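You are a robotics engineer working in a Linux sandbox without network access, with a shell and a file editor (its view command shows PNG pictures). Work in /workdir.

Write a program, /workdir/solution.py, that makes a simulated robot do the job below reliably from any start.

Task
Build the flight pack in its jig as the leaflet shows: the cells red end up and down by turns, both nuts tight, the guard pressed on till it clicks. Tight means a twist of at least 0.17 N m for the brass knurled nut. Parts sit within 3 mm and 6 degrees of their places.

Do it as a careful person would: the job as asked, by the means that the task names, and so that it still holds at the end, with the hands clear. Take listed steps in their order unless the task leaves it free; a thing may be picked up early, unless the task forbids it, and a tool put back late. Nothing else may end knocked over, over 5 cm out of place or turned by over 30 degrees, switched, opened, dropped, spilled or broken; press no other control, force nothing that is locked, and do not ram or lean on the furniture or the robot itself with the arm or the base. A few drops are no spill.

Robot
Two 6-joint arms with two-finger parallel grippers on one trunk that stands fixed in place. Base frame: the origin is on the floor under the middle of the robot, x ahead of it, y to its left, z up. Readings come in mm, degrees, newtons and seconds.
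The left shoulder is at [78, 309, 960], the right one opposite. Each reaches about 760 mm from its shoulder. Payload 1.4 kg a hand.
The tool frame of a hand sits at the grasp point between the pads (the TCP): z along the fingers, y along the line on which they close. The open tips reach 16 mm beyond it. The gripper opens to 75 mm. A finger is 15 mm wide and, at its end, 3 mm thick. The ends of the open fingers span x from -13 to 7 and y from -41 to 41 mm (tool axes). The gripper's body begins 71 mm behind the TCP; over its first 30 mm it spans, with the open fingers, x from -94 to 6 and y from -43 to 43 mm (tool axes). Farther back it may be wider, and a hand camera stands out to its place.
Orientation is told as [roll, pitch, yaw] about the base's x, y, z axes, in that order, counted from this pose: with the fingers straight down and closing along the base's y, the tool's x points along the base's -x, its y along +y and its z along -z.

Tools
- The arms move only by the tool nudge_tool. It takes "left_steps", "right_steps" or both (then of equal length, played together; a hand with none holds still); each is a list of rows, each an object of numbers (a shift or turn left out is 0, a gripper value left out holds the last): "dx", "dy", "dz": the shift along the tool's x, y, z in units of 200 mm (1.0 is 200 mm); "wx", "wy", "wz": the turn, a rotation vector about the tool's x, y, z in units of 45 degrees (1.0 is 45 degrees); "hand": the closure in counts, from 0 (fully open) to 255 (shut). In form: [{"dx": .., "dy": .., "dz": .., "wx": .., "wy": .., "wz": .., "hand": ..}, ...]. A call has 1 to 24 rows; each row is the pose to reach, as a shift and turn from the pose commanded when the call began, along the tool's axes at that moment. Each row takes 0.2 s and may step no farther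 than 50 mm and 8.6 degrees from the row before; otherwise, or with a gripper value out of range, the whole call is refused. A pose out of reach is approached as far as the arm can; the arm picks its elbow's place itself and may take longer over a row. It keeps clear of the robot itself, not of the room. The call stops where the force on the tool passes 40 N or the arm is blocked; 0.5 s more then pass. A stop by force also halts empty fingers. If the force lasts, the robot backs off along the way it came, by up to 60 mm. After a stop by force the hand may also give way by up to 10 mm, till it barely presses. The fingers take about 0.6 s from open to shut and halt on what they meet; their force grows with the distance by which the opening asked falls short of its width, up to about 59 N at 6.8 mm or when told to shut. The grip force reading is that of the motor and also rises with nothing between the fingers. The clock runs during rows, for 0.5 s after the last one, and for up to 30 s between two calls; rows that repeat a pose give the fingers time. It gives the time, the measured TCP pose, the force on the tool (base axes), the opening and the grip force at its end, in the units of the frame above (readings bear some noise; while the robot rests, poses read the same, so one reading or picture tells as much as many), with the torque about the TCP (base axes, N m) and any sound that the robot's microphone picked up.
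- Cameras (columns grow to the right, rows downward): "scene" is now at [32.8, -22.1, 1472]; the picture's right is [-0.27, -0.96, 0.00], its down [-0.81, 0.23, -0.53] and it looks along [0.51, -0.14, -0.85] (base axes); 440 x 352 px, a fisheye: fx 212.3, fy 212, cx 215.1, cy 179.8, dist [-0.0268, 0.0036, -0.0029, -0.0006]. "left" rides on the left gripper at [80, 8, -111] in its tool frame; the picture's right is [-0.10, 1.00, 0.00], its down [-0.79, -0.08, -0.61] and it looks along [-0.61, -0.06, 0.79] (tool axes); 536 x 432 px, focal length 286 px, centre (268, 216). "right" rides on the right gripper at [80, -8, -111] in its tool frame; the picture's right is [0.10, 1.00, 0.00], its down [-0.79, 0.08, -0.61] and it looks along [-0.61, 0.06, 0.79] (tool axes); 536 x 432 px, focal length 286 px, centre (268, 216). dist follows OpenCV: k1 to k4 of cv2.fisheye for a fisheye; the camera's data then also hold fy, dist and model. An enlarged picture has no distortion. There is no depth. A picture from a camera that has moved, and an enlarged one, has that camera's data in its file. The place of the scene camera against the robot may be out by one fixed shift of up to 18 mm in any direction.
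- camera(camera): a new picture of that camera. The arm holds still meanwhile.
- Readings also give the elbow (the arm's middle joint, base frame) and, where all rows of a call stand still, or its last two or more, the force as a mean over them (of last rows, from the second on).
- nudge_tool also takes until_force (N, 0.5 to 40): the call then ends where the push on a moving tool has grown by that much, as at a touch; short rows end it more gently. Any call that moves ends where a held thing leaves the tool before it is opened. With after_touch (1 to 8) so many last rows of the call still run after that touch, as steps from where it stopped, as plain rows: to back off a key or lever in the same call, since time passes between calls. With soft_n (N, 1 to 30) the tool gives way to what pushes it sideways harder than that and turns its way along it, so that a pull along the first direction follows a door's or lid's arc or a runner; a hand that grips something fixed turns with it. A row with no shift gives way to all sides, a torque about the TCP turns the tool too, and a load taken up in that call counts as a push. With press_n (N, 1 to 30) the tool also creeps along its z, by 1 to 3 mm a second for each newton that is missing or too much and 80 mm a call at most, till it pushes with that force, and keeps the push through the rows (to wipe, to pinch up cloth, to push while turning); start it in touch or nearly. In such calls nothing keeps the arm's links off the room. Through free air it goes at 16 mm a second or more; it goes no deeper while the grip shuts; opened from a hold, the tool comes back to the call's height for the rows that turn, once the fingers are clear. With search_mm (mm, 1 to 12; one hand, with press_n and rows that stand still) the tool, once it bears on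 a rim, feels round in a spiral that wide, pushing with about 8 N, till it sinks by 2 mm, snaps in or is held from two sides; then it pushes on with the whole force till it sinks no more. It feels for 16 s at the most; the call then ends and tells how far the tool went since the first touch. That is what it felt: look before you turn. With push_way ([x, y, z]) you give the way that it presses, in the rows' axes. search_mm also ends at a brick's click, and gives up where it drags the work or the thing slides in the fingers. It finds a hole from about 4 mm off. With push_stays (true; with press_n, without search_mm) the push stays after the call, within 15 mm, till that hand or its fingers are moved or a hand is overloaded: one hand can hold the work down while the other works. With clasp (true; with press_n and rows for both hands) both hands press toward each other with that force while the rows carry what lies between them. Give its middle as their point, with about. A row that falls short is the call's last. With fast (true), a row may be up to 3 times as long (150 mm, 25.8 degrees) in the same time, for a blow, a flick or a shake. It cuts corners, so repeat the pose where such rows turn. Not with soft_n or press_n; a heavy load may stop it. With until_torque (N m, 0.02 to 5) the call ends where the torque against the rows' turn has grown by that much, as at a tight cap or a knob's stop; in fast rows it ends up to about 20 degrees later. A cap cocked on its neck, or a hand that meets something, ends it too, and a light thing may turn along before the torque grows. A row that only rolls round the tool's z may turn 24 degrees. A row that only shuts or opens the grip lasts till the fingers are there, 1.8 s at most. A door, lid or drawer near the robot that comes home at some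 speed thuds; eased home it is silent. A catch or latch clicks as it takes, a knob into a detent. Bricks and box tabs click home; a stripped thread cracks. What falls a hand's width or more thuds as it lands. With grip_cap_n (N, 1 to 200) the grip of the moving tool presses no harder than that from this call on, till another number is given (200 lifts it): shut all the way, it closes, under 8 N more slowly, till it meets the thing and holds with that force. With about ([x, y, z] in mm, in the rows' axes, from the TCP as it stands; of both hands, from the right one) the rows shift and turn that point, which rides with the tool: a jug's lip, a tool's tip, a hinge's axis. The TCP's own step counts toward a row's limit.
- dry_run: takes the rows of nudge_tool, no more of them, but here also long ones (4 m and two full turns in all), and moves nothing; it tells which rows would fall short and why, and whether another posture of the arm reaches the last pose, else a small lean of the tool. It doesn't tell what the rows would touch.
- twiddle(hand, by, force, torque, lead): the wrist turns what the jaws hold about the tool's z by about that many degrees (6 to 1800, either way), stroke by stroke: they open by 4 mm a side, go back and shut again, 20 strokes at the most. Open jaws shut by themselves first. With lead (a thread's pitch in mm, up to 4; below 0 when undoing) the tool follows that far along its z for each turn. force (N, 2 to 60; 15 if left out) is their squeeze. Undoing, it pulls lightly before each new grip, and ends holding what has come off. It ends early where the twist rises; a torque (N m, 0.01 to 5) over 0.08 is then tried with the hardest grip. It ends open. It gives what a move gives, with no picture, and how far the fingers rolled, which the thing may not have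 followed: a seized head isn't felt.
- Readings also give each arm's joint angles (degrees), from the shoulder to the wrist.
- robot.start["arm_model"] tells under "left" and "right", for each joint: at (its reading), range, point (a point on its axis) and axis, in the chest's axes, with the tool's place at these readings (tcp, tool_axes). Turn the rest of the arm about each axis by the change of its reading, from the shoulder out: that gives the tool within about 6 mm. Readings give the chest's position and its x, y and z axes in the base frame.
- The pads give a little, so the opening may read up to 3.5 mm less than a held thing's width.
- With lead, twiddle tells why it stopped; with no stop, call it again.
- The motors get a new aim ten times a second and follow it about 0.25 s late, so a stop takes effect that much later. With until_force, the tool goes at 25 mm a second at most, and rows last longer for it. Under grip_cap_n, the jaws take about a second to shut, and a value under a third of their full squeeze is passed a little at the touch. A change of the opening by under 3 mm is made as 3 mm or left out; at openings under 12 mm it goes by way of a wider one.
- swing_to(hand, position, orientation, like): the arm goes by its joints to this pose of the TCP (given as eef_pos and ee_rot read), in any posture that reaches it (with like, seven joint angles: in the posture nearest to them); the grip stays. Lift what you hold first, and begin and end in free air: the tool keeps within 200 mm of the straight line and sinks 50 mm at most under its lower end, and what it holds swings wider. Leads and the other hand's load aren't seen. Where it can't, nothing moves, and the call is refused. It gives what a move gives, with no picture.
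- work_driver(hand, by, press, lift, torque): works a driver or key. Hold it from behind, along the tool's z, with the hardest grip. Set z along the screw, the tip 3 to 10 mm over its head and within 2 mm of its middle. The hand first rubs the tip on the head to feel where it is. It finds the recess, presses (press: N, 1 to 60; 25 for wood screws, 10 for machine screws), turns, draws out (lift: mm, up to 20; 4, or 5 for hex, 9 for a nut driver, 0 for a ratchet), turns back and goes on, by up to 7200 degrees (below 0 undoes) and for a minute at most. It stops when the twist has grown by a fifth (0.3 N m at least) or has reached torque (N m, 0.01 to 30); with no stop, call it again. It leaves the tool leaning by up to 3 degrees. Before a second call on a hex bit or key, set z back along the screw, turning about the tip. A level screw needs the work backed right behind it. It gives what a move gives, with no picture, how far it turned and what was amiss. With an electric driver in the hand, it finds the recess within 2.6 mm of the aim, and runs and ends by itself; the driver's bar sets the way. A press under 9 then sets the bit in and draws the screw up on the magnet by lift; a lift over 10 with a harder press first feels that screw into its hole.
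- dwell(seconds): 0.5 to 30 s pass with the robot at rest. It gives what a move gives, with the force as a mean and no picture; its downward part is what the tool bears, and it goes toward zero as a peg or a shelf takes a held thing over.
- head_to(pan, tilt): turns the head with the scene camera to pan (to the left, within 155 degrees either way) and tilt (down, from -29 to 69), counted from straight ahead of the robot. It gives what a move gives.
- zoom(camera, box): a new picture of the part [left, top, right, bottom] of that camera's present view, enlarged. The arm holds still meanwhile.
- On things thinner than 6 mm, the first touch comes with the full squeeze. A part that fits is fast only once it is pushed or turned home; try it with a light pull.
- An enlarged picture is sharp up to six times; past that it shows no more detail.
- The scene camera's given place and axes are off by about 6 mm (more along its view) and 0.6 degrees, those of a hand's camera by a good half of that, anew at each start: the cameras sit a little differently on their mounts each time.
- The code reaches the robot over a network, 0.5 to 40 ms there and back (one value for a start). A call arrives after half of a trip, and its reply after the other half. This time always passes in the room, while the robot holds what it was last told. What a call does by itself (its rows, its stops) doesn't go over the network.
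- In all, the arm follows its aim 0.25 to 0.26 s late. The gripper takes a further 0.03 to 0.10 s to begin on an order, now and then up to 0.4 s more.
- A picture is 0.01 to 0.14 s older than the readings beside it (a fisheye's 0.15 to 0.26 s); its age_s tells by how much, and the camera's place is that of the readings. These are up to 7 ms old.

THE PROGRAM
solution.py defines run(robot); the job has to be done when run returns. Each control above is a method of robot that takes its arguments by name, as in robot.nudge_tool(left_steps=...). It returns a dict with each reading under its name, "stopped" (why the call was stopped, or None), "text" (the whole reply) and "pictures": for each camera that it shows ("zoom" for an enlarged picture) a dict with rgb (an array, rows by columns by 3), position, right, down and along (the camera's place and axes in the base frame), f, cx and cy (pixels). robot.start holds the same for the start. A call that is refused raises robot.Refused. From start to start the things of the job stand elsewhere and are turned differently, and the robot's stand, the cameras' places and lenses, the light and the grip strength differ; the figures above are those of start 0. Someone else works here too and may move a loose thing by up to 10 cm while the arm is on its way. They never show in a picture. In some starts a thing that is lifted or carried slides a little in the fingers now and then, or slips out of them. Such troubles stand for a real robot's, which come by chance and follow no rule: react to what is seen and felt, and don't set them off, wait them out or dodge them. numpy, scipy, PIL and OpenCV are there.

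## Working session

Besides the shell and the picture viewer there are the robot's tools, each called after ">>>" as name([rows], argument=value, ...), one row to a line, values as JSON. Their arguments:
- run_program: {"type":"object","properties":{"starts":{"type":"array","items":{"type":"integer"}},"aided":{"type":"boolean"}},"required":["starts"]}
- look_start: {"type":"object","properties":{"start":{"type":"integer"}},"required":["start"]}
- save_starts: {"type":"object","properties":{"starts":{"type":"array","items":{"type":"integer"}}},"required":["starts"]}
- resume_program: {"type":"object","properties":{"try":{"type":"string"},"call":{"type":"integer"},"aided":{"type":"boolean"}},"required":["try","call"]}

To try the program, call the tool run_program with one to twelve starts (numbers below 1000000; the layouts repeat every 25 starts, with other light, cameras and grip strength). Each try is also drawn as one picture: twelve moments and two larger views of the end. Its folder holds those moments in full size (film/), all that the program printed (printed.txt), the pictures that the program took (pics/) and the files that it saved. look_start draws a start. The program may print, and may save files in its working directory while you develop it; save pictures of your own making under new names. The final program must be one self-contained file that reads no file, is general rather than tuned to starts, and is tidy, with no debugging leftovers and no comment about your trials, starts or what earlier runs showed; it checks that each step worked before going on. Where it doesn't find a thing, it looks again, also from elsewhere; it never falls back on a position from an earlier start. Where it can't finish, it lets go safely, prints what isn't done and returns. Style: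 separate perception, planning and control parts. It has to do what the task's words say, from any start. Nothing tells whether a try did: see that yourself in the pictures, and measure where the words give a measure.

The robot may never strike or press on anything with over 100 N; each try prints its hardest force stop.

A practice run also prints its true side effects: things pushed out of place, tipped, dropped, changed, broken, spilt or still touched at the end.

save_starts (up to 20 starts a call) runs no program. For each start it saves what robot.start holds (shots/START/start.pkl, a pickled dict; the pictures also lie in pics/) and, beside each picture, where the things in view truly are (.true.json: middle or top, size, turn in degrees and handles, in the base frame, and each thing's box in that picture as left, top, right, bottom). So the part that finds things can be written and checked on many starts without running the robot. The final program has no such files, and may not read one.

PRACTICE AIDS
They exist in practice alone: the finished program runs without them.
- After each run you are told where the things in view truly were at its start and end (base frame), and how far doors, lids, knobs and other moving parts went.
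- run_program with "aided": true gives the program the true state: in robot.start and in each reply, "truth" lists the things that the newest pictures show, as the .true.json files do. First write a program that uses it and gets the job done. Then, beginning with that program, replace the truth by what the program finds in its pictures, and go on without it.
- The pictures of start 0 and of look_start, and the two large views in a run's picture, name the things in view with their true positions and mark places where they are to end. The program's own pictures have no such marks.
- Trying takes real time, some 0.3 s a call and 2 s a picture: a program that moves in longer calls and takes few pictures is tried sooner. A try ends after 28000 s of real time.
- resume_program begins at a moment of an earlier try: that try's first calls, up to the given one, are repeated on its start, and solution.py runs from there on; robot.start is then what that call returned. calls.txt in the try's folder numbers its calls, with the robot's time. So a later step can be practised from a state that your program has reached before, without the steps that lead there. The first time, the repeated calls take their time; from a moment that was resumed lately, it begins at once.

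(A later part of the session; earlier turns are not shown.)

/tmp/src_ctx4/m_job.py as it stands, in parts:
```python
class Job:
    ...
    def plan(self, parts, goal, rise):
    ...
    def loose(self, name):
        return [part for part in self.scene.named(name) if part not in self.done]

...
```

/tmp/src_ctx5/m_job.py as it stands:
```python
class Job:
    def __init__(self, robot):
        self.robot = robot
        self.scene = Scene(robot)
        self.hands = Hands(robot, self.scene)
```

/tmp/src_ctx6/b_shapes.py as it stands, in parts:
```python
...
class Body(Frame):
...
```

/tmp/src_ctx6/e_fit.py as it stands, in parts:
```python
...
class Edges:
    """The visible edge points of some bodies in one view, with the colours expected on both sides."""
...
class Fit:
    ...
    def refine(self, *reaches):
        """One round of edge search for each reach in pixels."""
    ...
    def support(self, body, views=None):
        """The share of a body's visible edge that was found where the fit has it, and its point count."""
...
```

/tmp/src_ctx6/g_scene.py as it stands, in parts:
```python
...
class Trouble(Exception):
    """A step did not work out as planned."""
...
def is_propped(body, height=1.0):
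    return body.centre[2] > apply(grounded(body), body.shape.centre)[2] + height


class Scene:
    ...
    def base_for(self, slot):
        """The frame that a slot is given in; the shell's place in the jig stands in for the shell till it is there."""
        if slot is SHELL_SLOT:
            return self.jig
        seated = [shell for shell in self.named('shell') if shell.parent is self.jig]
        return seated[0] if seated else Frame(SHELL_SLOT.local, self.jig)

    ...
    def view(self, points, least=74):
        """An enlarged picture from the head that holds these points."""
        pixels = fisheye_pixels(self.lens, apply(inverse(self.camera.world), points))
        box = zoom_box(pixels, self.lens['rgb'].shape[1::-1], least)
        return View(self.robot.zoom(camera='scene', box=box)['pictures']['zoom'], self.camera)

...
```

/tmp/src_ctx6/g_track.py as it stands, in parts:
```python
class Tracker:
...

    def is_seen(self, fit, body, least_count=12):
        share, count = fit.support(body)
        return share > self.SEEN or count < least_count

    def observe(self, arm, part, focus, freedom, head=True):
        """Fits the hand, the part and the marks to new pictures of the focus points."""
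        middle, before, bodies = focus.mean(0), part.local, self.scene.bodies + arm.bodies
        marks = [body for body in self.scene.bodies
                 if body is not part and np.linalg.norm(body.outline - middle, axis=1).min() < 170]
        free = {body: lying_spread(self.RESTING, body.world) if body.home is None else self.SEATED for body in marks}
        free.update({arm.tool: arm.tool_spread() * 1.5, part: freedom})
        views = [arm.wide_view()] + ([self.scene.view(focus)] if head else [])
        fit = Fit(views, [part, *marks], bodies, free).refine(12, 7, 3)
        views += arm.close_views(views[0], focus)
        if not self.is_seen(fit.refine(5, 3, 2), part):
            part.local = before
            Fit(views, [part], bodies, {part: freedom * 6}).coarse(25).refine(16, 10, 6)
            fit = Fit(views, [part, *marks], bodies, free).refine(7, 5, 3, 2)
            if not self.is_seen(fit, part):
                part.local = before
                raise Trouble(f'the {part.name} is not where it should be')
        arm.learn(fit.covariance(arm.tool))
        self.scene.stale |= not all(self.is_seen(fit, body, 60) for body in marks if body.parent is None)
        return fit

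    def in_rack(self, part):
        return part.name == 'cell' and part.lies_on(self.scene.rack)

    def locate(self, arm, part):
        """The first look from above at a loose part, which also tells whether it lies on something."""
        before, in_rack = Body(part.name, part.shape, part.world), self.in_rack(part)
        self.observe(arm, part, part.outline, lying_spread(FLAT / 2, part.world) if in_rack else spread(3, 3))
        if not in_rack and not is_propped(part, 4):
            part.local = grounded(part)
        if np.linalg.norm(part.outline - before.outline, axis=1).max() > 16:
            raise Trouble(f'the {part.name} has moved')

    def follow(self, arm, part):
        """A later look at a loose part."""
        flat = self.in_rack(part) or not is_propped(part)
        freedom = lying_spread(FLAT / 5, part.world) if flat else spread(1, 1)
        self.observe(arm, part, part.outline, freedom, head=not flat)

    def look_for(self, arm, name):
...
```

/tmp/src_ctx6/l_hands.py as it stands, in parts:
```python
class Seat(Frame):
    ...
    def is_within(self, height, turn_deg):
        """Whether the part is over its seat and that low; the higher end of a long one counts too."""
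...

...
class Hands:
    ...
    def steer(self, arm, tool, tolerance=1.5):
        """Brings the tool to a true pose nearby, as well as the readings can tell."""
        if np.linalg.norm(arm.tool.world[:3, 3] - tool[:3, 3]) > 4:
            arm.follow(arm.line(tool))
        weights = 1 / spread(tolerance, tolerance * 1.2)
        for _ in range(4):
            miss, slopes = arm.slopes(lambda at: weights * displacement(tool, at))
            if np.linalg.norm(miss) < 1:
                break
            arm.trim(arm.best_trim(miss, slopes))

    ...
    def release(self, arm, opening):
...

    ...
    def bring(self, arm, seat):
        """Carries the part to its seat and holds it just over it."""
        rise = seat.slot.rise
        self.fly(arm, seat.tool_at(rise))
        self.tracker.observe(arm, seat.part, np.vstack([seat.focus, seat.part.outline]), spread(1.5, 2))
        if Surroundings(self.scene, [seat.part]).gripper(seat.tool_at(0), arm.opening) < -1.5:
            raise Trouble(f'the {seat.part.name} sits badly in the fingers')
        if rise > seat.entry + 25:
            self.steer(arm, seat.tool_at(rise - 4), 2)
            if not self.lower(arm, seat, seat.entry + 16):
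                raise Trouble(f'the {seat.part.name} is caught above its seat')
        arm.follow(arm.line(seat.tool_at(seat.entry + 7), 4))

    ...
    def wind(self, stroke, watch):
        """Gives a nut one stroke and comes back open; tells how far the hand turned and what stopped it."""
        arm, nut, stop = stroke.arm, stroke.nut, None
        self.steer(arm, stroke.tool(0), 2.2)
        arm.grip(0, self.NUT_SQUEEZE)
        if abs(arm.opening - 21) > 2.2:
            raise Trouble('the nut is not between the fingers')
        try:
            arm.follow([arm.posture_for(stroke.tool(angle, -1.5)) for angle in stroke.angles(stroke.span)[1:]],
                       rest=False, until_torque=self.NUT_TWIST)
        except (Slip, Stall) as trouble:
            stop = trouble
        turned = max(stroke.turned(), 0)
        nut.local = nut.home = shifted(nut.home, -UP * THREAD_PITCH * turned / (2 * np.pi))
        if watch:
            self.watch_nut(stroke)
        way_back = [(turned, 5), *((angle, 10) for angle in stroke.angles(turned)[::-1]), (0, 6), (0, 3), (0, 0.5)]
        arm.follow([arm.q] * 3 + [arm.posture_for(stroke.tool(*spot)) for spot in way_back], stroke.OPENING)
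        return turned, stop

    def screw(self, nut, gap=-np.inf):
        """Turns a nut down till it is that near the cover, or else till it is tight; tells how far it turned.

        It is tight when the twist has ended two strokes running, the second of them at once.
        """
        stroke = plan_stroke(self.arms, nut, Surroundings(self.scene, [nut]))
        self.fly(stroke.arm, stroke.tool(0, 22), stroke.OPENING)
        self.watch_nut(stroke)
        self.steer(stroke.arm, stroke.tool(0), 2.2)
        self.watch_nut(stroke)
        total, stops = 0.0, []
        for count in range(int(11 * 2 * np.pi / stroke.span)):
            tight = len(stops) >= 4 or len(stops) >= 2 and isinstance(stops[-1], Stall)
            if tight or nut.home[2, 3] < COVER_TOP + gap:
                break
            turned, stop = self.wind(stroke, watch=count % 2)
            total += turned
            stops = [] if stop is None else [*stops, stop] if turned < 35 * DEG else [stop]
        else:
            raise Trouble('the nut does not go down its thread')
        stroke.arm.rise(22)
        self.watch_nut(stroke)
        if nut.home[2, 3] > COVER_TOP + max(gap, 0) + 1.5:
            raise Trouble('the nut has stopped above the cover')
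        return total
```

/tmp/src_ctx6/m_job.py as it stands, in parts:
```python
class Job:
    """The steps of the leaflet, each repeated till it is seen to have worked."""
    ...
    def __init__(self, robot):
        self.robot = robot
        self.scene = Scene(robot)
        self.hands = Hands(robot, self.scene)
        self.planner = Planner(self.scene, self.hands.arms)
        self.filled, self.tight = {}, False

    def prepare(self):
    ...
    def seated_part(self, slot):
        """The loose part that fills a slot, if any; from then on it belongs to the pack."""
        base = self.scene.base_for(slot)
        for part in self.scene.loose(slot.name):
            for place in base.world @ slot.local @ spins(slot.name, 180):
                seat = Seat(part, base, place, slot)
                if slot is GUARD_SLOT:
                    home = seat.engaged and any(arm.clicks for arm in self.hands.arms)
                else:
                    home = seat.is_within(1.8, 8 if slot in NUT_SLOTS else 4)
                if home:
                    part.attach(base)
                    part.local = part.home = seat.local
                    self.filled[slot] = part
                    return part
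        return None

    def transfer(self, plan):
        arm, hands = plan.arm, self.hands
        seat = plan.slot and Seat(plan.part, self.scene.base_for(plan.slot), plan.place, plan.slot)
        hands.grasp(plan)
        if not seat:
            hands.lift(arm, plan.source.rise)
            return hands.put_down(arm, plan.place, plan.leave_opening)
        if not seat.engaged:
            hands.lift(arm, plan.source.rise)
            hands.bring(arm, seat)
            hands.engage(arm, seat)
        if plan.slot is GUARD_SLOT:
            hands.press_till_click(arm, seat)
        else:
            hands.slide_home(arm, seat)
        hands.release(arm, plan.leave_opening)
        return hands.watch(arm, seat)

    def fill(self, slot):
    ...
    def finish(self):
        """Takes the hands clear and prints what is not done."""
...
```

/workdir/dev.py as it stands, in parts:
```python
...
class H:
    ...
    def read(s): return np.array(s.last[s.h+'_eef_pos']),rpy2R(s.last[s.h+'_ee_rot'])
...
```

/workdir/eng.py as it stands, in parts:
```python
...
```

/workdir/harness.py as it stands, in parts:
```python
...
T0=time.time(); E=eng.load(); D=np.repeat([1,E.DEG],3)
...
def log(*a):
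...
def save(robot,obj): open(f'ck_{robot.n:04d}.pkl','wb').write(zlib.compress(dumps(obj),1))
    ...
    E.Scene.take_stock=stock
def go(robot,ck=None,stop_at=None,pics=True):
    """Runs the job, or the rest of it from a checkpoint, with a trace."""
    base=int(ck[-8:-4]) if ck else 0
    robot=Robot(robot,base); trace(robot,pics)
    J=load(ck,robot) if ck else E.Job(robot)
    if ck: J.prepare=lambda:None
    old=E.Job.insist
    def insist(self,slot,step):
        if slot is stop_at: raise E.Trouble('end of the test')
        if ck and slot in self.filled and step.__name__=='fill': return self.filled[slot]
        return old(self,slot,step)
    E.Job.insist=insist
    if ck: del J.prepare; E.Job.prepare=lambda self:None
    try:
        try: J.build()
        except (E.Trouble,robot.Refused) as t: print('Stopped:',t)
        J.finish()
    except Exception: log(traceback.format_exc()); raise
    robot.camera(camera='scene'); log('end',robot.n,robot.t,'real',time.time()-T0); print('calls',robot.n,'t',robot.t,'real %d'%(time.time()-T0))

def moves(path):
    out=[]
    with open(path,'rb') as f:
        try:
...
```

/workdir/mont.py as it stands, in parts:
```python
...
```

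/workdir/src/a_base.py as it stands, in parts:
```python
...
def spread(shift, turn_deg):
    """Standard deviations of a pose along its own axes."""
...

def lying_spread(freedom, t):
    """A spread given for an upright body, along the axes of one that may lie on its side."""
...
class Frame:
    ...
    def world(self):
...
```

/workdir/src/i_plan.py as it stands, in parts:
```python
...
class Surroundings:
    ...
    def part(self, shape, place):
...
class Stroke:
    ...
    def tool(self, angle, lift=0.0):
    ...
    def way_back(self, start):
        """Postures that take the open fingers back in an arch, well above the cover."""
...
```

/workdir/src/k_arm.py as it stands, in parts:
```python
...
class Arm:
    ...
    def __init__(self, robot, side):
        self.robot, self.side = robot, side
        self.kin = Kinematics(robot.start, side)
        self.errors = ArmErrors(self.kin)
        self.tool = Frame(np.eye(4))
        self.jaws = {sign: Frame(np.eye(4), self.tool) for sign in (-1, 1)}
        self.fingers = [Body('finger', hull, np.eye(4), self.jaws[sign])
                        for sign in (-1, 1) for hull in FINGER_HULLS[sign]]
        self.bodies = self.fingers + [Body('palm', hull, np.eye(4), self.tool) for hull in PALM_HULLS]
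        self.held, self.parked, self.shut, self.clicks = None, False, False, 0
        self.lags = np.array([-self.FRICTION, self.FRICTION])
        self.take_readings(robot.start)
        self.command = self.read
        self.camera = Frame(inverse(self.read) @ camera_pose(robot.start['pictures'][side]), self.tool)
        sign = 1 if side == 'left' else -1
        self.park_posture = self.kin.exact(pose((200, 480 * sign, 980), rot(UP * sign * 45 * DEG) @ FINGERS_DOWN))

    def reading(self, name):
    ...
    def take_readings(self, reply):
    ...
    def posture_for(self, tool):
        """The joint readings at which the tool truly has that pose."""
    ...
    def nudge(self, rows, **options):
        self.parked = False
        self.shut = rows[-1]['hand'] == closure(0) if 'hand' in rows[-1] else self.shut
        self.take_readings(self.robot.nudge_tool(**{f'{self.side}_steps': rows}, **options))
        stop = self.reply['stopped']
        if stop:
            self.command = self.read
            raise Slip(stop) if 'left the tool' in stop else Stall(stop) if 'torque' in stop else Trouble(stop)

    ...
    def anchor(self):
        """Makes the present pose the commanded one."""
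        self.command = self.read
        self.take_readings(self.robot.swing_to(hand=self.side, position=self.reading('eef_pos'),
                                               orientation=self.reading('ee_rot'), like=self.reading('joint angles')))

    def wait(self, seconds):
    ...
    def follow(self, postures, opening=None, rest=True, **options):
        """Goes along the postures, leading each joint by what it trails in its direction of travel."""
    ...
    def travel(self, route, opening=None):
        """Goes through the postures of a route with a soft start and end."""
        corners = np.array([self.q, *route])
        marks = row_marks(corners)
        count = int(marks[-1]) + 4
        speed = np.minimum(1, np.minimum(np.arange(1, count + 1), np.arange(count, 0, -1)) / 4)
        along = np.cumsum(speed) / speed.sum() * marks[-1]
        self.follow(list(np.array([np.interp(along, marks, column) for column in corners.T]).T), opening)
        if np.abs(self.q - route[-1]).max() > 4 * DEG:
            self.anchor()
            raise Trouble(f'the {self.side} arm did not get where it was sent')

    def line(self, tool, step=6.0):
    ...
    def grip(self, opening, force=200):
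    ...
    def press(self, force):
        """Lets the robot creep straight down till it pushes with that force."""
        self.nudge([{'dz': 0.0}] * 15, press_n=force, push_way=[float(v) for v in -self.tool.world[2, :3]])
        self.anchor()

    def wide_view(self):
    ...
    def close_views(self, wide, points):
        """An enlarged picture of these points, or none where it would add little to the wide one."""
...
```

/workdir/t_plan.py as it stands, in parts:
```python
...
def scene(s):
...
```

```bash
cd /workdir; cut -c1-220 runs/037_start0/trace.txt | awk 'NR<=140'
```

```text
take_stock [9-16 t14] 16 ['shell[422, -322, 787] y96 t0', 'board[498, -210, 750] y141 t0', 'spacer[411, -49, 745] y93 t0', 'cover[666, -380, 745] y93 t0', 'nut[456, 54, 747] y0 t0', 'nut[457, 129, 747] y0 t0', 'guard[421
place_camera [18-20 t41] 0.86/189 [-1.9 1.6 8.6 -0.3 -0.1 -0.1]
place_hand [20-21 t41] 0.85/886 [0.9 2.4 4.3 1.7 -1.3 3.6]
place_camera [25-27 t57] 0.96/168 [-2.0 -2.3 7.9 -0.2 -0.2 -0.1]
place_hand [27-28 t57] 0.79/1148 [2.6 2.4 0.7 -0.6 -1.5 -3.4]
== fill shell 0 ck 28
next_move [28-28 t57] shell[418, -313, 787] y96 t0 -> r 3.9 (l30 y-83 rm28 op18) (l29 y89 rm9 op18) x0 real 104
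observe [30-32 t66] shell sup 0.69/380 tool [5.0 -1.5 1.6 0.8 -1.2 1.2] part [1.0 0.5 1.6 -0.3 -0.6 0.2] worst 0.93/60 board
locate [30-32 t66] shell[417, -313, 786] y96 t0 T[411, -316, 786] y96 t0
observe [34-35 t71] shell sup 0.75/145 tool [0.5 1.5 0.5 -0.4 -0.1 -0.3] part [-1.1 0.5 0.0 -0.0 -0.0 0.6] worst 1.00/59 stand
observe [37-38 t75] shell sup 0.89/133 tool [0.4 1.2 -0.3 -0.2 0.0 0.1] part [-0.4 -0.1 0.0 -0.0 -0.0 -0.0] worst 0.97/58 stand
grasp [28-39 t76] shell w 26.5 miss [0.7 -0.0 -0.2 -0.1 -0.3 -0.2]
observe [40-41 t79] shell sup 0.94/117 tool [-0.2 -0.3 0.3 0.1 -0.1 -0.2] part [0.2 -0.4 0.3 -0.9 -0.3 0.1] worst 0.99/56 stand
observe [43-45 t89] shell sup 0.92/389 tool [-2.3 2.2 -0.1 -0.9 0.5 -0.8] part [-0.2 -0.1 -0.1 0.0 0.0 0.1] worst 0.84/349 jig
bring [41-46 t92]  [1.0 -0.0 16.3 0.1 -0.3 0.1] F [-2.6 -0.9 -1.2]
observe [46-49 t92] shell sup 0.81/511 tool [0.8 0.5 -1.5 -0.2 0.6 0.0] part [-0.3 0.0 -0.1 -0.2 0.1 -0.1] worst 0.74/441 jig
observe [50-53 t94] shell sup 0.83/516 tool [0.2 0.5 0.3 -0.0 -0.1 0.2] part [0.5 0.3 0.3 0.2 -0.0 -0.1] worst 0.70/446 jig
observe [54-57 t96] shell sup 0.83/518 tool [-0.3 -0.4 -0.0 -0.0 0.0 -0.1] part [0.1 -0.2 -0.0 -0.1 -0.1 0.0] worst 0.73/464 jig
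observe [58-61 t99] shell sup 0.80/531 tool [-0.5 -0.4 -0.7 0.1 0.1 -0.1] part [-0.7 -0.3 -0.4 -0.2 0.1 0.2] worst 0.73/441 jig
observe [62-65 t101] shell sup 0.86/519 tool [0.9 0.7 1.0 -0.1 -0.2 0.2] part [0.5 0.5 0.5 0.2 -0.1 -0.3] worst 0.70/462 jig
align [46-65 t101] [0.3 -0.4 0.0 -0.3 -0.2 0.0] h 6.8
swing [65-66 t104]  [-0.6 -0.8 6.7 -0.7 -0.5 0.0] F [-0.4 -0.5 0.0]
observe [66-69 t104] shell sup 0.89/483 tool [0.6 -0.9 -0.2 -0.1 0.2 -0.2] part [0.1 -0.2 -0.0 0.0 -0.1 0.2] worst 0.84/453 jig
engage [46-69 t104]  [0.5 -0.3 6.4 -0.9 -0.6 -0.0] F [-0.4 -0.5 0.0]
lower [69-70 t106] True [1.6 0.9 2.0 -0.2 0.4 -0.3] F [4.7 -0.1 0.2]
observe [71-74 t107] shell sup 0.88/474 tool [0.5 -0.9 -0.1 -0.0 0.3 -0.2] part [-0.0 0.0 0.0 0.0 0.1 0.0] worst 0.83/465 jig
slide_home [69-74 t107] True [-0.0 -0.1 0.4 -0.6 0.2 -0.1] F [-1.8 -1.8 3.0]
observe [77-80 t112] shell sup 0.77/572 tool [-0.1 -0.3 -0.9 -0.3 0.3 0.0] part [-0.1 -0.2 -1.4 -0.4 -0.1 -0.1] worst 0.82/506 jig
== fill cell 1 ck 80
next_move [80-80 t112] cell[512, 81, 789] y90 t0 -> r 2.5 (l35 y40 rm18 op18) (l35 y59 rm20 op18) x0 real 220
observe [82-85 t124] cell sup 0.63/149 tool [-6.5 -0.0 4.8 -0.8 0.5 0.3] part [0.0 -0.1 -0.0 -0.0 -0.0 -0.0] worst 0.50/170 nut
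locate [82-85 t124] cell[512, 81, 789] y90 t0 T[513, 77, 776] y-90 t0
observe [87-89 t129] cell sup 0.66/119 tool [0.2 -0.5 0.2 -0.2 0.1 -0.3] part [0.3 -0.2 -0.0 0.0 -0.0 0.0] worst 0.02/92 nut
observe [91-93 t133] cell sup 0.60/117 tool [-0.0 -0.8 0.3 -0.0 0.1 -0.1] part [0.1 -0.0 -0.0 -0.0 -0.0 0.0] worst 0.02/100 nut
grasp [80-94 t134] cell w 16.9 miss [-0.2 -1.0 -0.9 0.3 -0.2 0.2]
observe [95-97 t138] cell sup 0.56/98 tool [-0.4 -0.0 0.2 -0.2 0.2 -0.0] part [-0.5 -0.8 0.3 -0.4 -0.5 -0.0] worst 0.03/92 nut
observe [99-102 t147] cell sup 0.79/131 tool [1.9 -2.9 -6.4 2.5 -0.8 2.1] part [-0.3 -0.2 0.4 -0.7 -0.2 0.0] worst 0.48/144 nut
lower [104-107 t156] True [-0.6 -0.1 33.7 -0.4 -0.1 0.1] F [-0.1 0.0 1.4]
bring [97-108 t158]  [-1.1 1.0 29.2 0.1 0.1 -0.0] F [2.6 0.7 0.1]
observe [108-111 t158] cell sup 0.80/99 tool [1.3 1.2 -2.6 -1.1 0.2 -1.3] part [0.1 0.2 -0.1 0.3 0.3 0.0] worst 0.33/107 rack
observe [112-115 t160] cell sup 0.79/100 tool [0.1 0.8 0.4 -0.3 0.1 -0.2] part [0.0 -0.0 -0.1 0.1 0.2 0.0] worst 0.33/108 rack
observe [116-119 t162] cell sup 0.83/97 tool [0.2 0.1 -0.0 -0.2 0.1 -0.2] part [-0.0 0.0 0.1 -0.0 -0.1 -0.0] worst 0.32/107 rack
observe [120-123 t164] cell sup 0.86/98 tool [0.0 0.1 -0.0 -0.2 0.1 -0.1] part [-0.0 0.0 0.0 0.0 0.0 0.0] worst 0.32/108 rack
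observe [124-127 t167] cell sup 0.84/101 tool [0.1 0.1 -0.0 -0.1 0.0 -0.1] part [0.0 -0.0 -0.0 0.0 0.0 0.0] worst 0.32/108 rack
observe [128-131 t170] cell sup 0.84/99 tool [0.1 -0.0 0.1 -0.1 0.0 -0.1] part [-0.0 0.0 0.0 -0.0 -0.0 0.0] worst 0.31/108 rack
observe [132-135 t172] cell sup 0.82/97 tool [0.1 -0.0 0.2 -0.1 -0.0 -0.1] part [0.0 -0.0 -0.0 -0.0 -0.0 -0.0] worst 0.33/107 rack
observe [136-139 t174] cell sup 0.82/98 tool [0.2 -0.4 -0.0 -0.1 0.0 -0.1] part [-0.1 0.0 0.0 -0.0 0.0 0.0] worst 0.32/107 rack
align [108-139 t174] [-0.2 -0.2 0.0 0.3 -0.8 0.0] h 6.5
swing [139-140 t177]  [0.7 -2.1 11.6 0.0 -2.2 0.1] F [-1.9 -1.0 0.6]
observe [140-143 t177] cell sup 0.78/62 tool [0.6 0.1 0.6 -0.1 -0.1 -0.1] part [-0.1 0.1 0.2 -0.1 -0.2 -0.0] worst 0.30/108 rack
engage [108-143 t177]  [0.3 -0.6 12.4 -0.1 -2.1 -0.3] F [-1.9 -1.0 0.6]
lower [143-144 t179] True [1.5 0.4 -0.2 -0.4 -0.1 -0.2] F [-0.9 -0.4 1.0]
observe [145-148 t180] cell sup 0.73/59 tool [0.9 -1.0 -0.3 -0.2 -0.1 -0.3] part [-0.0 0.1 0.1 -0.2 -0.4 0.0] worst 0.32/106 rack
slide_home [143-148 t180] True [-0.1 0.1 1.0 0.3 0.4 -0.2] F [2.7 1.0 -0.9]
observe [151-154 t186] cell sup 0.87/108 tool [-0.4 0.2 -0.0 -0.1 0.1 -0.1] part [1.0 0.2 -0.7 0.5 -0.0 0.0] worst 0.34/105 rack
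back_off [154-154 t186]
back_off [154-158 t198]
take_stock [161-167 t198] 16 ['board[494, -202, 750] y141 t0', 'spacer[408, -42, 745] y-87 t0', 'cover[659, -371, 745] y92 t0', 'nut[453, 61, 747] y0 t0', 'nut[455, 136, 747] y0 t0', 'guard[418, 100, 747] y111 t0']
look_round [167-167 t198]
== fill cell 2 ck 167
next_move [167-167 t198] cell[511, 134, 789] y90 t0 -> r 4.0 (l40 y40 rm14 op18) (l40 y60 rm26 op18) x0 real 428
observe [169-172 t219] cell sup 0.69/123 tool [-1.2 0.2 -1.6 -0.4 0.2 -0.1] part [-0.3 -0.1 -0.0 -0.0 -0.0 -0.0] worst 0.43/41 jig
locate [169-172 t219] cell[511, 133, 789] y90 t0 T[513, 129, 776] y-90 t0
observe [173-175 t222] cell sup 0.56/117 tool [0.5 -0.8 -0.2 -0.1 -0.0 -0.2] part [0.2 -0.0 -0.0 -0.0 0.0 0.0] worst 0.02/45 nut
observe [176-178 t225] cell sup 0.67/113 tool [0.1 -0.4 0.1 -0.1 -0.0 -0.0] part [-0.0 0.1 -0.0 -0.0 0.0 -0.0] worst 0.01/71 nut
grasp [167-179 t226] cell w 16.9 miss [-0.4 -0.5 -0.8 0.1 -0.2 -0.1]
observe [180-182 t230] cell sup 0.68/102 tool [0.2 -0.2 -0.3 -0.2 0.1 -0.1] part [-0.8 -1.1 0.9 -1.9 -0.5 0.0] worst 0.78/84 cell
observe [184-187 t237] cell sup 0.76/121 tool [-0.5 -2.3 0.1 1.9 0.1 0.8] part [0.6 0.2 -0.5 1.2 0.1 0.0] worst 0.42/134 rack
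lower [190-193 t246] True [0.6 -0.6 33.3 -0.6 -0.2 -0.1] F [-0.2 0.3 0.9]
bring [182-194 t248]  [1.0 -2.3 22.6 -0.6 -0.2 -0.0] F [-0.9 0.5 -1.1]
observe [194-197 t248] cell sup 0.78/86 tool [-0.7 2.0 1.9 0.4 -0.4 0.3] part [-0.1 0.3 0.0 0.3 0.1 0.0] worst 0.15/68 rack
observe [198-201 t250] cell sup 0.84/83 tool [-0.3 0.4 0.1 -0.5 -0.2 -0.2] part [-0.0 0.0 0.0 0.0 -0.0 0.0] worst 0.14/68 rack
observe [202-205 t253] cell sup 0.84/90 tool [-0.2 0.4 0.1 -0.3 -0.1 -0.1] part [0.1 -0.0 -0.0 0.1 -0.0 0.0] worst 0.17/69 rack
observe [206-209 t255] cell sup 0.83/89 tool [-0.3 0.5 0.1 -0.2 -0.0 -0.1] part [-0.0 0.1 0.0 0.0 -0.0 0.0] worst 0.16/70 rack
observe [210-213 t258] cell sup 0.83/88 tool [-0.2 0.3 0.1 -0.2 -0.0 -0.1] part [-0.0 0.0 0.0 -0.0 -0.1 -0.0] worst 0.13/70 rack
observe [214-217 t260] cell sup 0.84/87 tool [-0.3 0.6 0.1 -0.1 -0.1 -0.0] part [0.1 -0.0 -0.1 0.0 -0.0 0.0] worst 0.15/70 rack
align [194-217 t260] [0.1 -0.0 0.0 0.1 -0.5 -0.0] h 6.7
swing [217-218 t264]  [0.9 -1.3 14.0 -0.3 -1.3 -0.5] F [-1.7 0.5 0.5]
observe [218-221 t264] cell sup 0.76/52 tool [0.1 0.6 0.8 -0.2 -0.1 -0.0] part [0.0 -0.0 0.0 0.0 -0.1 -0.0] worst 0.15/68 rack
engage [194-221 t264]  [0.3 -0.5 14.8 -0.4 -1.3 -0.4] F [-1.7 0.5 0.5]
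lower [221-223 t266] True [-0.2 -0.3 0.6 -0.1 -0.1 0.0] F [-0.1 -0.4 1.2]
observe [224-227 t268] cell sup 0.70/49 tool [0.5 0.6 -0.1 -0.3 0.1 -0.2] part [-0.1 0.0 -0.0 -0.3 -0.0 -0.0] worst 0.20/69 rack
slide_home [221-227 t268] True [-0.3 0.2 0.4 0.3 -0.1 -0.2] F [-0.5 -0.3 4.7]
observe [230-233 t273] cell sup 0.87/103 tool [-0.0 -1.0 -0.3 -0.2 -0.1 -0.3] part [-0.0 0.2 -0.8 -0.4 -0.3 -0.0] worst 0.16/70 rack
back_off [233-233 t273]
back_off [233-237 t286]
take_stock [240-246 t286] 16 ['board[494, -202, 750] y141 t0', 'spacer[408, -42, 745] y-87 t0', 'cover[659, -371, 745] y92 t0', 'nut[453, 61, 747] y0 t0', 'nut[455, 136, 747] y0 t0', 'guard[418, 100, 747] y111 t0']
look_round [246-246 t286]
== fill cell 3 ck 246
next_move [246-246 t286] cell[568, 82, 789] y90 t0 -> r 4.5 (l40 y40 rm10 op18) (l40 y-29 rm25 op12) x0 real 612
observe [248-251 t306] cell sup 0.76/146 tool [-1.4 -0.2 2.3 -0.2 0.1 -0.2] part [-0.7 0.7 -0.0 0.0 -0.0 0.0] worst 0.82/80 cell
locate [248-251 t306] cell[568, 81, 789] y90 t0 T[569, 77, 776] y-90 t0
observe [252-254 t309] cell sup 0.64/118 tool [0.4 -0.4 0.2 0.0 0.0 -0.1] part [0.1 -0.1 0.0 0.0 0.0 0.0] worst 0.62/40 cell
observe [255-257 t312] cell sup 0.75/115 tool [-0.2 -0.0 0.4 0.0 0.1 0.0] part [0.1 -0.1 0.0 -0.0 0.0 -0.0] worst 0.82/143 rack
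grasp [246-258 t313] cell w 16.9 miss [-1.2 0.1 -0.1 -0.2 -0.2 -0.1]
observe [259-261 t316] cell sup 0.64/108 tool [0.6 -0.1 -0.2 -0.1 0.0 -0.2] part [0.5 -0.4 0.6 -1.4 -1.1 0.0] worst 0.74/84 cell
observe [263-266 t324] cell sup 0.86/119 tool [2.4 0.7 -5.0 -0.5 -0.2 -0.7] part [-0.0 0.1 -0.1 0.3 0.1 -0.0] worst 0.91/114 cell
lower [268-271 t332] True [-0.3 0.6 35.6 -0.3 0.1 -0.1] F [-0.4 1.0 0.8]
bring [261-272 t334]  [-0.3 -0.7 25.9 -0.2 0.0 -0.0] F [-0.2 -0.5 0.0]
observe [272-275 t334] cell sup 0.78/77 tool [0.7 -0.1 -1.0 -0.2 0.0 -0.1] part [-0.3 0.1 -0.0 0.1 0.4 -0.0] worst 0.87/301 jig
observe [276-279 t336] cell sup 0.79/77 tool [0.3 0.7 -0.0 -0.0 -0.1 -0.0] part [0.0 -0.1 -0.0 0.0 0.1 -0.0] worst 0.89/606 shell
observe [280-283 t338] cell sup 0.79/78 tool [-0.3 0.6 -0.0 -0.1 0.1 0.1] part [0.0 -0.0 -0.1 0.1 0.1 -0.0] worst 0.88/298 jig
observe [284-287 t341] cell sup 0.77/79 tool [0.2 0.6 -0.1 -0.0 -0.0 0.0] part [0.1 -0.0 -0.1 0.2 0.0 -0.0] worst 0.89/603 shell
align [272-287 t341] [-0.2 -0.0 0.0 -0.4 0.0 -0.0] h 5.1
swing [287-288 t343]  [0.6 -1.3 15.3 -1.5 -0.1 -0.4] F [0.2 -1.2 0.2]
observe [288-291 t343] cell sup 0.74/52 tool [-0.0 -0.0 0.5 -0.0 0.1 -0.0] part [-0.2 0.0 0.1 -0.1 0.1 0.0] worst 0.87/56 cell
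engage [272-291 t343]  [0.4 -0.8 15.9 -1.5 -0.2 -0.3] F [0.2 -1.2 0.2]
lower [291-293 t346] True [-0.2 -0.0 0.9 -0.1 0.3 -0.0] F [-0.1 -0.8 2.5]
observe [294-297 t347] cell sup 0.69/47 tool [1.3 -1.3 0.1 0.0 0.1 -0.1] part [-0.2 0.4 0.1 -0.0 -0.2 -0.0] worst 0.79/56 cell
slide_home [291-297 t347] True [-0.0 -0.3 0.8 0.3 -0.0 -0.4] F [-1.3 -0.7 3.3]
observe [300-303 t353] cell sup 0.88/87 tool [-0.7 0.9 -0.5 -0.1 0.1 0.0] part [-0.5 0.2 -0.7 -0.6 0.1 -0.0] worst 0.84/583 shell
== fill cell 4 ck 303
next_move [303-303 t353] cell[511, 185, 790] y90 t179 -> r 8.3 (l45 y50 rm8 op18) (l45 y70 rm24 op18) x0 real 742
observe [305-308 t365] cell sup 0.75/92 tool [0.1 -0.5 -1.3 -0.4 -0.2 -0.0] part [-0.1 -0.7 -0.0 0.0 -0.0 -0.0] worst 0.53/127 rack
locate [305-308 t365] cell[511, 185, 790] y90 t179 T[513, 181, 776] y-90 t180
observe [309-311 t368] cell sup 0.78/84 tool [0.3 -0.4 -0.2 -0.1 -0.0 -0.0] part [-0.3 -0.2 -0.0 -0.0 0.0 0.0] worst 0.72/93 rack
observe [316-318 t376] cell sup 0.88/62 tool [-0.3 -0.1 0.2 -0.0 0.0 0.1] part [-0.2 0.0 -0.0 -0.0 -0.0 -0.0] worst 0.74/94 rack
grasp [303-319 t378] cell w 16.9 miss [-1.3 0.3 0.4 -0.1 -0.6 -0.1]
observe [320-322 t381] cell sup 0.88/113 tool [0.5 -0.1 -0.2 -0.1 0.0 -0.0] part [0.4 0.1 -0.3 -0.9 1.0 -0.0] worst 0.77/74 rack
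observe [323-326 t388] cell sup 0.93/136 tool [0.8 0.5 0.1 -0.7 0.4 -0.3] part [0.2 0.1 -0.1 0.4 -0.5 0.0] worst 0.13/174 rack
bring [322-326] RAISED Trouble('the cell sits badly in the fingers')
back_off [326-326 t388]
observe [328-331 t394] cell sup 0.98/149 tool [0.6 0.0 0.6 -0.3 0.4 0.0] part [0.4 0.2 0.2 -0.1 -0.2 0.0] worst 0.89/355 shell
observe [332-335 t400] cell sup 0.87/163 tool [1.4 0.4 -1.2 -0.6 0.1 -0.3] part [-0.0 0.1 0.1 -0.1 0.3 0.0] worst 0.32/171 rack
observe [337-340 t404] cell sup 0.89/155 tool [-0.3 1.1 0.2 -0.0 0.0 0.1] part [0.4 0.4 0.1 0.3 -0.3 -0.0] worst 0.34/163 rack
swing [341-342 t410]  [-1.9 -0.5 -0.0 -0.3 0.2 0.2] F [-3.7 -2.6 2.6]
observe [345-348 t414] cell sup 0.81/202 tool [-0.4 0.3 0.3 -0.0 0.0 0.1] part [1.3 -0.5 -0.4 -0.5 -0.3 0.0] worst 0.34/158 rack
locate [345-348 t414] cell[491, -17, 773] y137 t179 T[486, -22, 772] y-43 t180
put_down [331-348 t414]
back_off [326-350 t424]
take_stock [353-363 t424] 16 ['board[494, -202, 750] y141 t0', 'spacer[408, -42, 745] y-87 t0', 'cover[659, -371, 745] y92 t0', 'cell[492, -17, 773] y0 t179', 'nut[453, 61, 747] y0 t0', 'nut[455, 136, 747] y0 t0', 'guard
look_round [363-363 t424]
== fill cell 4 ck 363
next_move [363-363 t424] cell[492, -17, 773] y0 t179 -> r 5.3 (l34 y-19 rm24 op18) (l35 y70 rm17 op18) x0 real 894
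observe [365-368 t452] cell sup 0.54/176 tool [-1.0 0.7 0.7 0.0 0.2 0.4] part [-1.8 0.7 -1.8 2.1 0.4 0.0] worst 0.25/79 cell
locate [365-368 t452] cell[490, -17, 773] y0 t180 T[486, -22, 772] y-43 t180
observe [370-372 t457] cell sup 0.65/145 tool [1.3 -0.7 -1.7 -0.3 0.1 -0.0] part [1.2 0.1 -0.0 -0.0 0.0 0.0] worst 0.13/53 rack
observe [374-376 t461] cell sup 0.68/139 tool [0.5 0.2 -1.0 -0.2 0.1 0.0] part [-0.2 -0.1 -0.0 0.0 0.0 0.0] worst 0.10/51 rack
grasp [363-377 t463] cell w 17.1 miss [0.7 -0.1 1.2 0.2 -0.1 -0.2]
observe [378-380 t466] cell sup 0.84/115 tool [0.5 0.1 -1.0 -0.2 0.2 0.0] part [-1.9 -0.9 -1.5 -0.5 0.7 0.0] worst 0.15/53 rack
```

```bash
cd /workdir; python3 - <<'E'
import sys; sys.path.insert(0,'/workdir')
from harness import *
import glob
for p in glob.glob('runs/03[89]*/moves.pkl'):
    for m in moves(p):
        if 'reach' in m[3]['text'] or m[3].get('stopped'): print(p,m[0],m[1],m[3]['text'].split('right_elbow')[1][:600]); print()
E
for s in 0 2 3 4; do echo == $s; cat runs/037_start$s/printed.txt | sort | uniq -c | sort -rn | head -20; done
```

```text
runs/039_start4/moves.pkl 3 nudge_tool : [-22.9, -194.9, 1175.1]
right hand out of reach, approached as far as the arm can: row 12 (row 12: the arm would meet the robot's body; short by 11.0 mm and 2.0 degrees)
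right joints allow a turn about the tool's z of: [0.0, 0.0]
chest position: [-0.0, -0.1, 959.9]
chest axes: [[1.0, 0.0, 0.0], [0.0, 1.0, 0.0], [0.0, 0.0, 1.0]]
head pan, tilt: [7.5, 38.9]

runs/039_start4/moves.pkl 4 nudge_tool : [-22.9, -194.9, 1175.1]
right hand out of reach, approached as far as the arm can: row 1 (row 1: the arm would meet the robot's body; short by 33.0 mm and 3.0 degrees)
right joints allow a turn about the tool's z of: [0.0, 0.0]
chest position: [-0.0, -0.1, 959.9]
chest axes: [[1.0, 0.0, 0.0], [0.0, 1.0, 0.0], [0.0, 0.0, 1.0]]
head pan, tilt: [7.5, 38.9]

== 0
      6 cell: the cell sits badly in the fingers
      1 cell: no clear way for the arm
      1 calls 990 t 1477.6 real 2659
      1 Stopped: the cell could not be finished
      1 Not done: cell not fitted, cell not fitted, cell not fitted, spacer not fitted, board not fitted, cover not fitted, nut not fitted, nut not fitted, guard not fitted, nuts not tight
== 2
     10 cell: the cell sits badly in the fingers
      1 cell: no clear way for the arm
      1 calls 1424 t 2048.1 real 3801
      1 Stopped: the cell could not be finished
      1 Not done: cell not fitted, cell not fitted, spacer not fitted, board not fitted, cover not fitted, nut not fitted, nut not fitted, guard not fitted, nuts not tight
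== 3
     15 nut: the nut is not between the fingers
     11 nut: the left arm did not get where it was sent
      5 nut: the right arm did not get where it was sent
      5 cell: the cell is not where it should be
      4 board: the board was missed
      3 nut: the nut is not where it should be
      1 cell: the cell sits badly in the fingers
      1 calls 2326 t 3753.7 real 6086
      1 Stopped: the nut could not be finished
      1 Not done: guard not fitted, nuts not tight
== 4
     12 board: the right arm did not get where it was sent
      3 board: no clear way for the arm
      1 calls 789 t 1035.6 real 2123
      1 board: the board was missed
      1 Stopped: the board could not be finished
      1 Not done: board not fitted, cover not fitted, nut not fitted, nut not fitted, guard not fitted, nuts not tight
```

```bash
cd /workdir; cp -r src /tmp/src_ctx7; python3 - <<'E'
import re
def sub(path, old, new):
    s=open(path).read(); assert s.count(old)==1,(path,old,s.count(old)); open(path,'w').write(s.replace(old,new))
A='src/k_arm.py'
sub(A,"""        self.held, self.parked, self.shut, self.clicks = None, False, False, 0
""","""        self.held, self.parked, self.shut, self.adrift, self.clicks = None, False, False, False, 0
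""")
sub(A,"""        stop = self.reply['stopped']
        if stop:
            self.command = self.read
""","""        stop = self.reply['stopped'] or ('the arm fell short' if 'out of reach' in self.reply['text'] else None)
        if stop:
            self.command, self.adrift = self.read, True
""")
sub(A,'''        """Makes the present pose the commanded one."""
        self.command = self.read
        self.take_readings(self.robot.swing_to(hand=self.side, position=self.reading('eef_pos'),
                                               orientation=self.reading('ee_rot'), like=self.reading('joint angles')))
''','''        """Makes the present pose the commanded one where a stop has left that unsure."""
        if self.adrift:
            self.command, self.adrift = self.read, False
            angles = Rotation.from_matrix(self.read[:3, :3] @ FINGERS_DOWN).as_euler('xyz', degrees=True)
            with suppress(self.robot.Refused):
                self.take_readings(self.robot.swing_to(hand=self.side, position=self.read[:3, 3].tolist(),
                                                       orientation=angles.tolist(), like=self.reading('joint angles')))
''')
sub(A,'''        """Goes through the postures of a route with a soft start and end."""
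''','''        """Goes through the postures of a route with a soft start and end."""
        self.anchor()
''')
sub(A,'''            self.anchor()
            raise Trouble(f'the {self.side} arm did not get where it was sent')
''','''            self.adrift = True
            raise Trouble(f'the {self.side} arm did not get where it was sent')
''')
sub(A,'''        self.nudge([{'dz': 0.0}] * 15, press_n=force, push_way=[float(v) for v in -self.tool.world[2, :3]])
        self.anchor()
''','''        self.nudge([{'dz': 0.0}] * 15, press_n=force, push_way=[float(v) for v in -self.tool.world[2, :3]])
        self.command, self.adrift = self.read, True
''')
H='src/l_hands.py'
sub(H,'''        """Brings the tool to a true pose nearby, as well as the readings can tell."""
''','''        """Brings the tool to a true pose nearby, as well as the readings can tell."""
        arm.anchor()
''')
sub(H,"arm.opening) < -1.5:","arm.opening) < -2.2:")
sub(H,"""        self.steer(arm, stroke.tool(0), 2.2)
        arm.grip(0, self.NUT_SQUEEZE)""","""        self.steer(arm, stroke.tool(0), 3)
        arm.grip(0, self.NUT_SQUEEZE)""")
sub(H,"""        way_back = [(turned, 5), *((angle, 10) for angle in stroke.angles(turned)[::-1]), (0, 6), (0, 3), (0, 0.5)]
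        arm.follow([arm.q] * 3 + [arm.posture_for(stroke.tool(*spot)) for spot in way_back], stroke.OPENING)
""","""        arm.grip(stroke.OPENING)
        arm.travel(stroke.way_back(turned))
""")
sub(H,"watch=count % 2)","watch=count % 3 == 1)")
T='src/g_track.py'
sub(T,'''    def is_seen(self, fit, body, least_count=12):
        share, count = fit.support(body)
        return share > self.SEEN or count < least_count
''','''    def is_seen(self, fit, body, least_count=12, expected=0):
        """Whether a body's edges were found, unless few show; the hand's views count, as its arm may hide the head's."""
        share, count = fit.support(body, [view for view in fit.views if view.camera is not self.scene.camera] or None)
        return share * count > self.SEEN * max(count, expected) or max(count, expected) < least_count
''')
sub(T,'''        fit = Fit(views, [part, *marks], bodies, free).refine(12, 7, 3)
        views += arm.close_views(views[0], focus)
        if not self.is_seen(fit.refine(5, 3, 2), part):
''','''        expected = 0.6 * Edges(views[0], [part], bodies).weight.sum()
        fit = Fit(views, [part, *marks], bodies, free).refine(12, 7, 3)
        views += arm.close_views(views[0], focus)
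        if not self.is_seen(fit.refine(5, 3, 2), part, expected=expected):
''')
sub(T,'''            if not self.is_seen(fit, part):
''','''            if not self.is_seen(fit, part, expected=expected):
''')
sub(T,'''        before, in_rack = Body(part.name, part.shape, part.world), self.in_rack(part)
''','''        before, in_rack = part.outline, self.in_rack(part)
''')
sub(T,'''        if np.linalg.norm(part.outline - before.outline, axis=1).max() > 16:
            raise Trouble(f'the {part.name} has moved')
''','''        self.check_still(part, before, 16)
''')
sub(T,'''        flat = self.in_rack(part) or not is_propped(part)
        freedom = lying_spread(FLAT / 5, part.world) if flat else spread(1, 1)
        self.observe(arm, part, part.outline, freedom, head=not flat)
''','''        before, flat = part.outline, self.in_rack(part) or not is_propped(part)
        freedom = lying_spread(FLAT / 5, part.world) if flat else spread(1, 1)
        self.observe(arm, part, part.outline, freedom, head=not flat)
        self.check_still(part, before, 7)

    @staticmethod
    def check_still(part, outline, limit):
        if np.linalg.norm(part.outline - outline, axis=1).max() > limit:
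            raise Trouble(f'the {part.name} has moved')
''')
J='src/m_job.py'
sub(J,"""        self.filled, self.tight = {}, False
""","""        self.filled, self.placings, self.tight = {}, dict.fromkeys(SLOTS, 0), False
""")
sub(J,"home = seat.is_within(1.8, 8 if slot in NUT_SLOTS else 4)","home = seat.is_within(min(1.4 + 0.4 * self.placings[slot], 3) if self.placings[slot] else 1.8, 8 if slot in NUT_SLOTS else 4)")
E
grep -n "placings" src/m_job.py
```

```text
11:        self.filled, self.placings, self.tight = {}, dict.fromkeys(SLOTS, 0), False
66:                    home = seat.is_within(min(1.4 + 0.4 * self.placings[slot], 3) if self.placings[slot] else 1.8, 8 if slot in NUT_SLOTS else 4)
```

```bash
cd /workdir; python3 - <<'E'
def sub(path, old, new):
    s=open(path).read(); assert s.count(old)==1,(path,old,s.count(old)); open(path,'w').write(s.replace(old,new))
J='src/m_job.py'
sub(J,"home = seat.is_within(min(1.4 + 0.4 * self.placings[slot], 3) if self.placings[slot] else 1.8, 8 if slot in NUT_SLOTS else 4)","home = seat.is_within(height, 8 if slot in NUT_SLOTS else 4)")
sub(J,"""        base = self.scene.base_for(slot)
        for part in self.scene.loose(slot.name):""","""        base, height = self.scene.base_for(slot), np.clip(1.4 + 0.4 * self.placings[slot], 1.8, 3)
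        for part in self.scene.loose(slot.name):""")
sub(J,"""        hands.release(arm, plan.leave_opening)
        return hands.watch""","""        hands.release(arm, plan.leave_opening)
        self.placings[plan.slot] += 1
        return hands.watch""")
sub('harness.py',"""def go(robot,ck=None,stop_at=None,pics=True):""","""class Abort(BaseException): pass
def go(robot,ck=None,stop_at=None,pics=True,troubles=5,real=4500):""")
sub('harness.py',"""    E.Job.insist=insist
""","""    E.Job.insist=insist
    seen=[]
    def say(*a):
        print(*a); log('## PRINT',*a); seen.append(a)
        if len(seen)>troubles and not fin: raise Abort
    fin=[]; E.print=say
    old_nudge=E.Arm.nudge
    def nudge(self,rows,**k):
        if time.time()-T0>real and not fin: raise Abort
        return old_nudge(self,rows,**k)
    E.Arm.nudge=nudge
""")
sub('harness.py',"""        except (E.Trouble,robot.Refused) as t: print('Stopped:',t)
        J.finish()
""","""        except (E.Trouble,robot.Refused) as t: print('Stopped:',t)
        except Abort: print('aborted'); save(robot,J); return
        fin.append(1); J.finish()
""")
E
cat > solution.py <<'E'
import sys; sys.path.insert(0,'/workdir')
from harness import *
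def run(robot): go(robot)
E
cat > build.py <<'E'
import glob
parts=[open(f).read().strip('\n') for f in sorted(glob.glob('/workdir/src/*.py'))]
open('/workdir/final.py','w').write('\n\n\n'.join(parts)+'\n')
E
python3 build.py; python3 -c "import final" && python3 -m pyflakes final.py; awk 'length>120' final.py; python3 -c "import harness"
```

```text
        """Whether a body's edges were found, unless few show; the hand's views count, as its arm may hide the head's."""
        gaps = {body: Surroundings(self.scene, [b for b in self.scene.bodies if b is not body]).part(part.shape, part.world)
        if arm.kin.solve(arm.kin.forward(posture))[1] < 0 or np.abs(displacement(arm.true_tool(posture), tool)).max() > 3:
python3.13: No module named pyflakes
```

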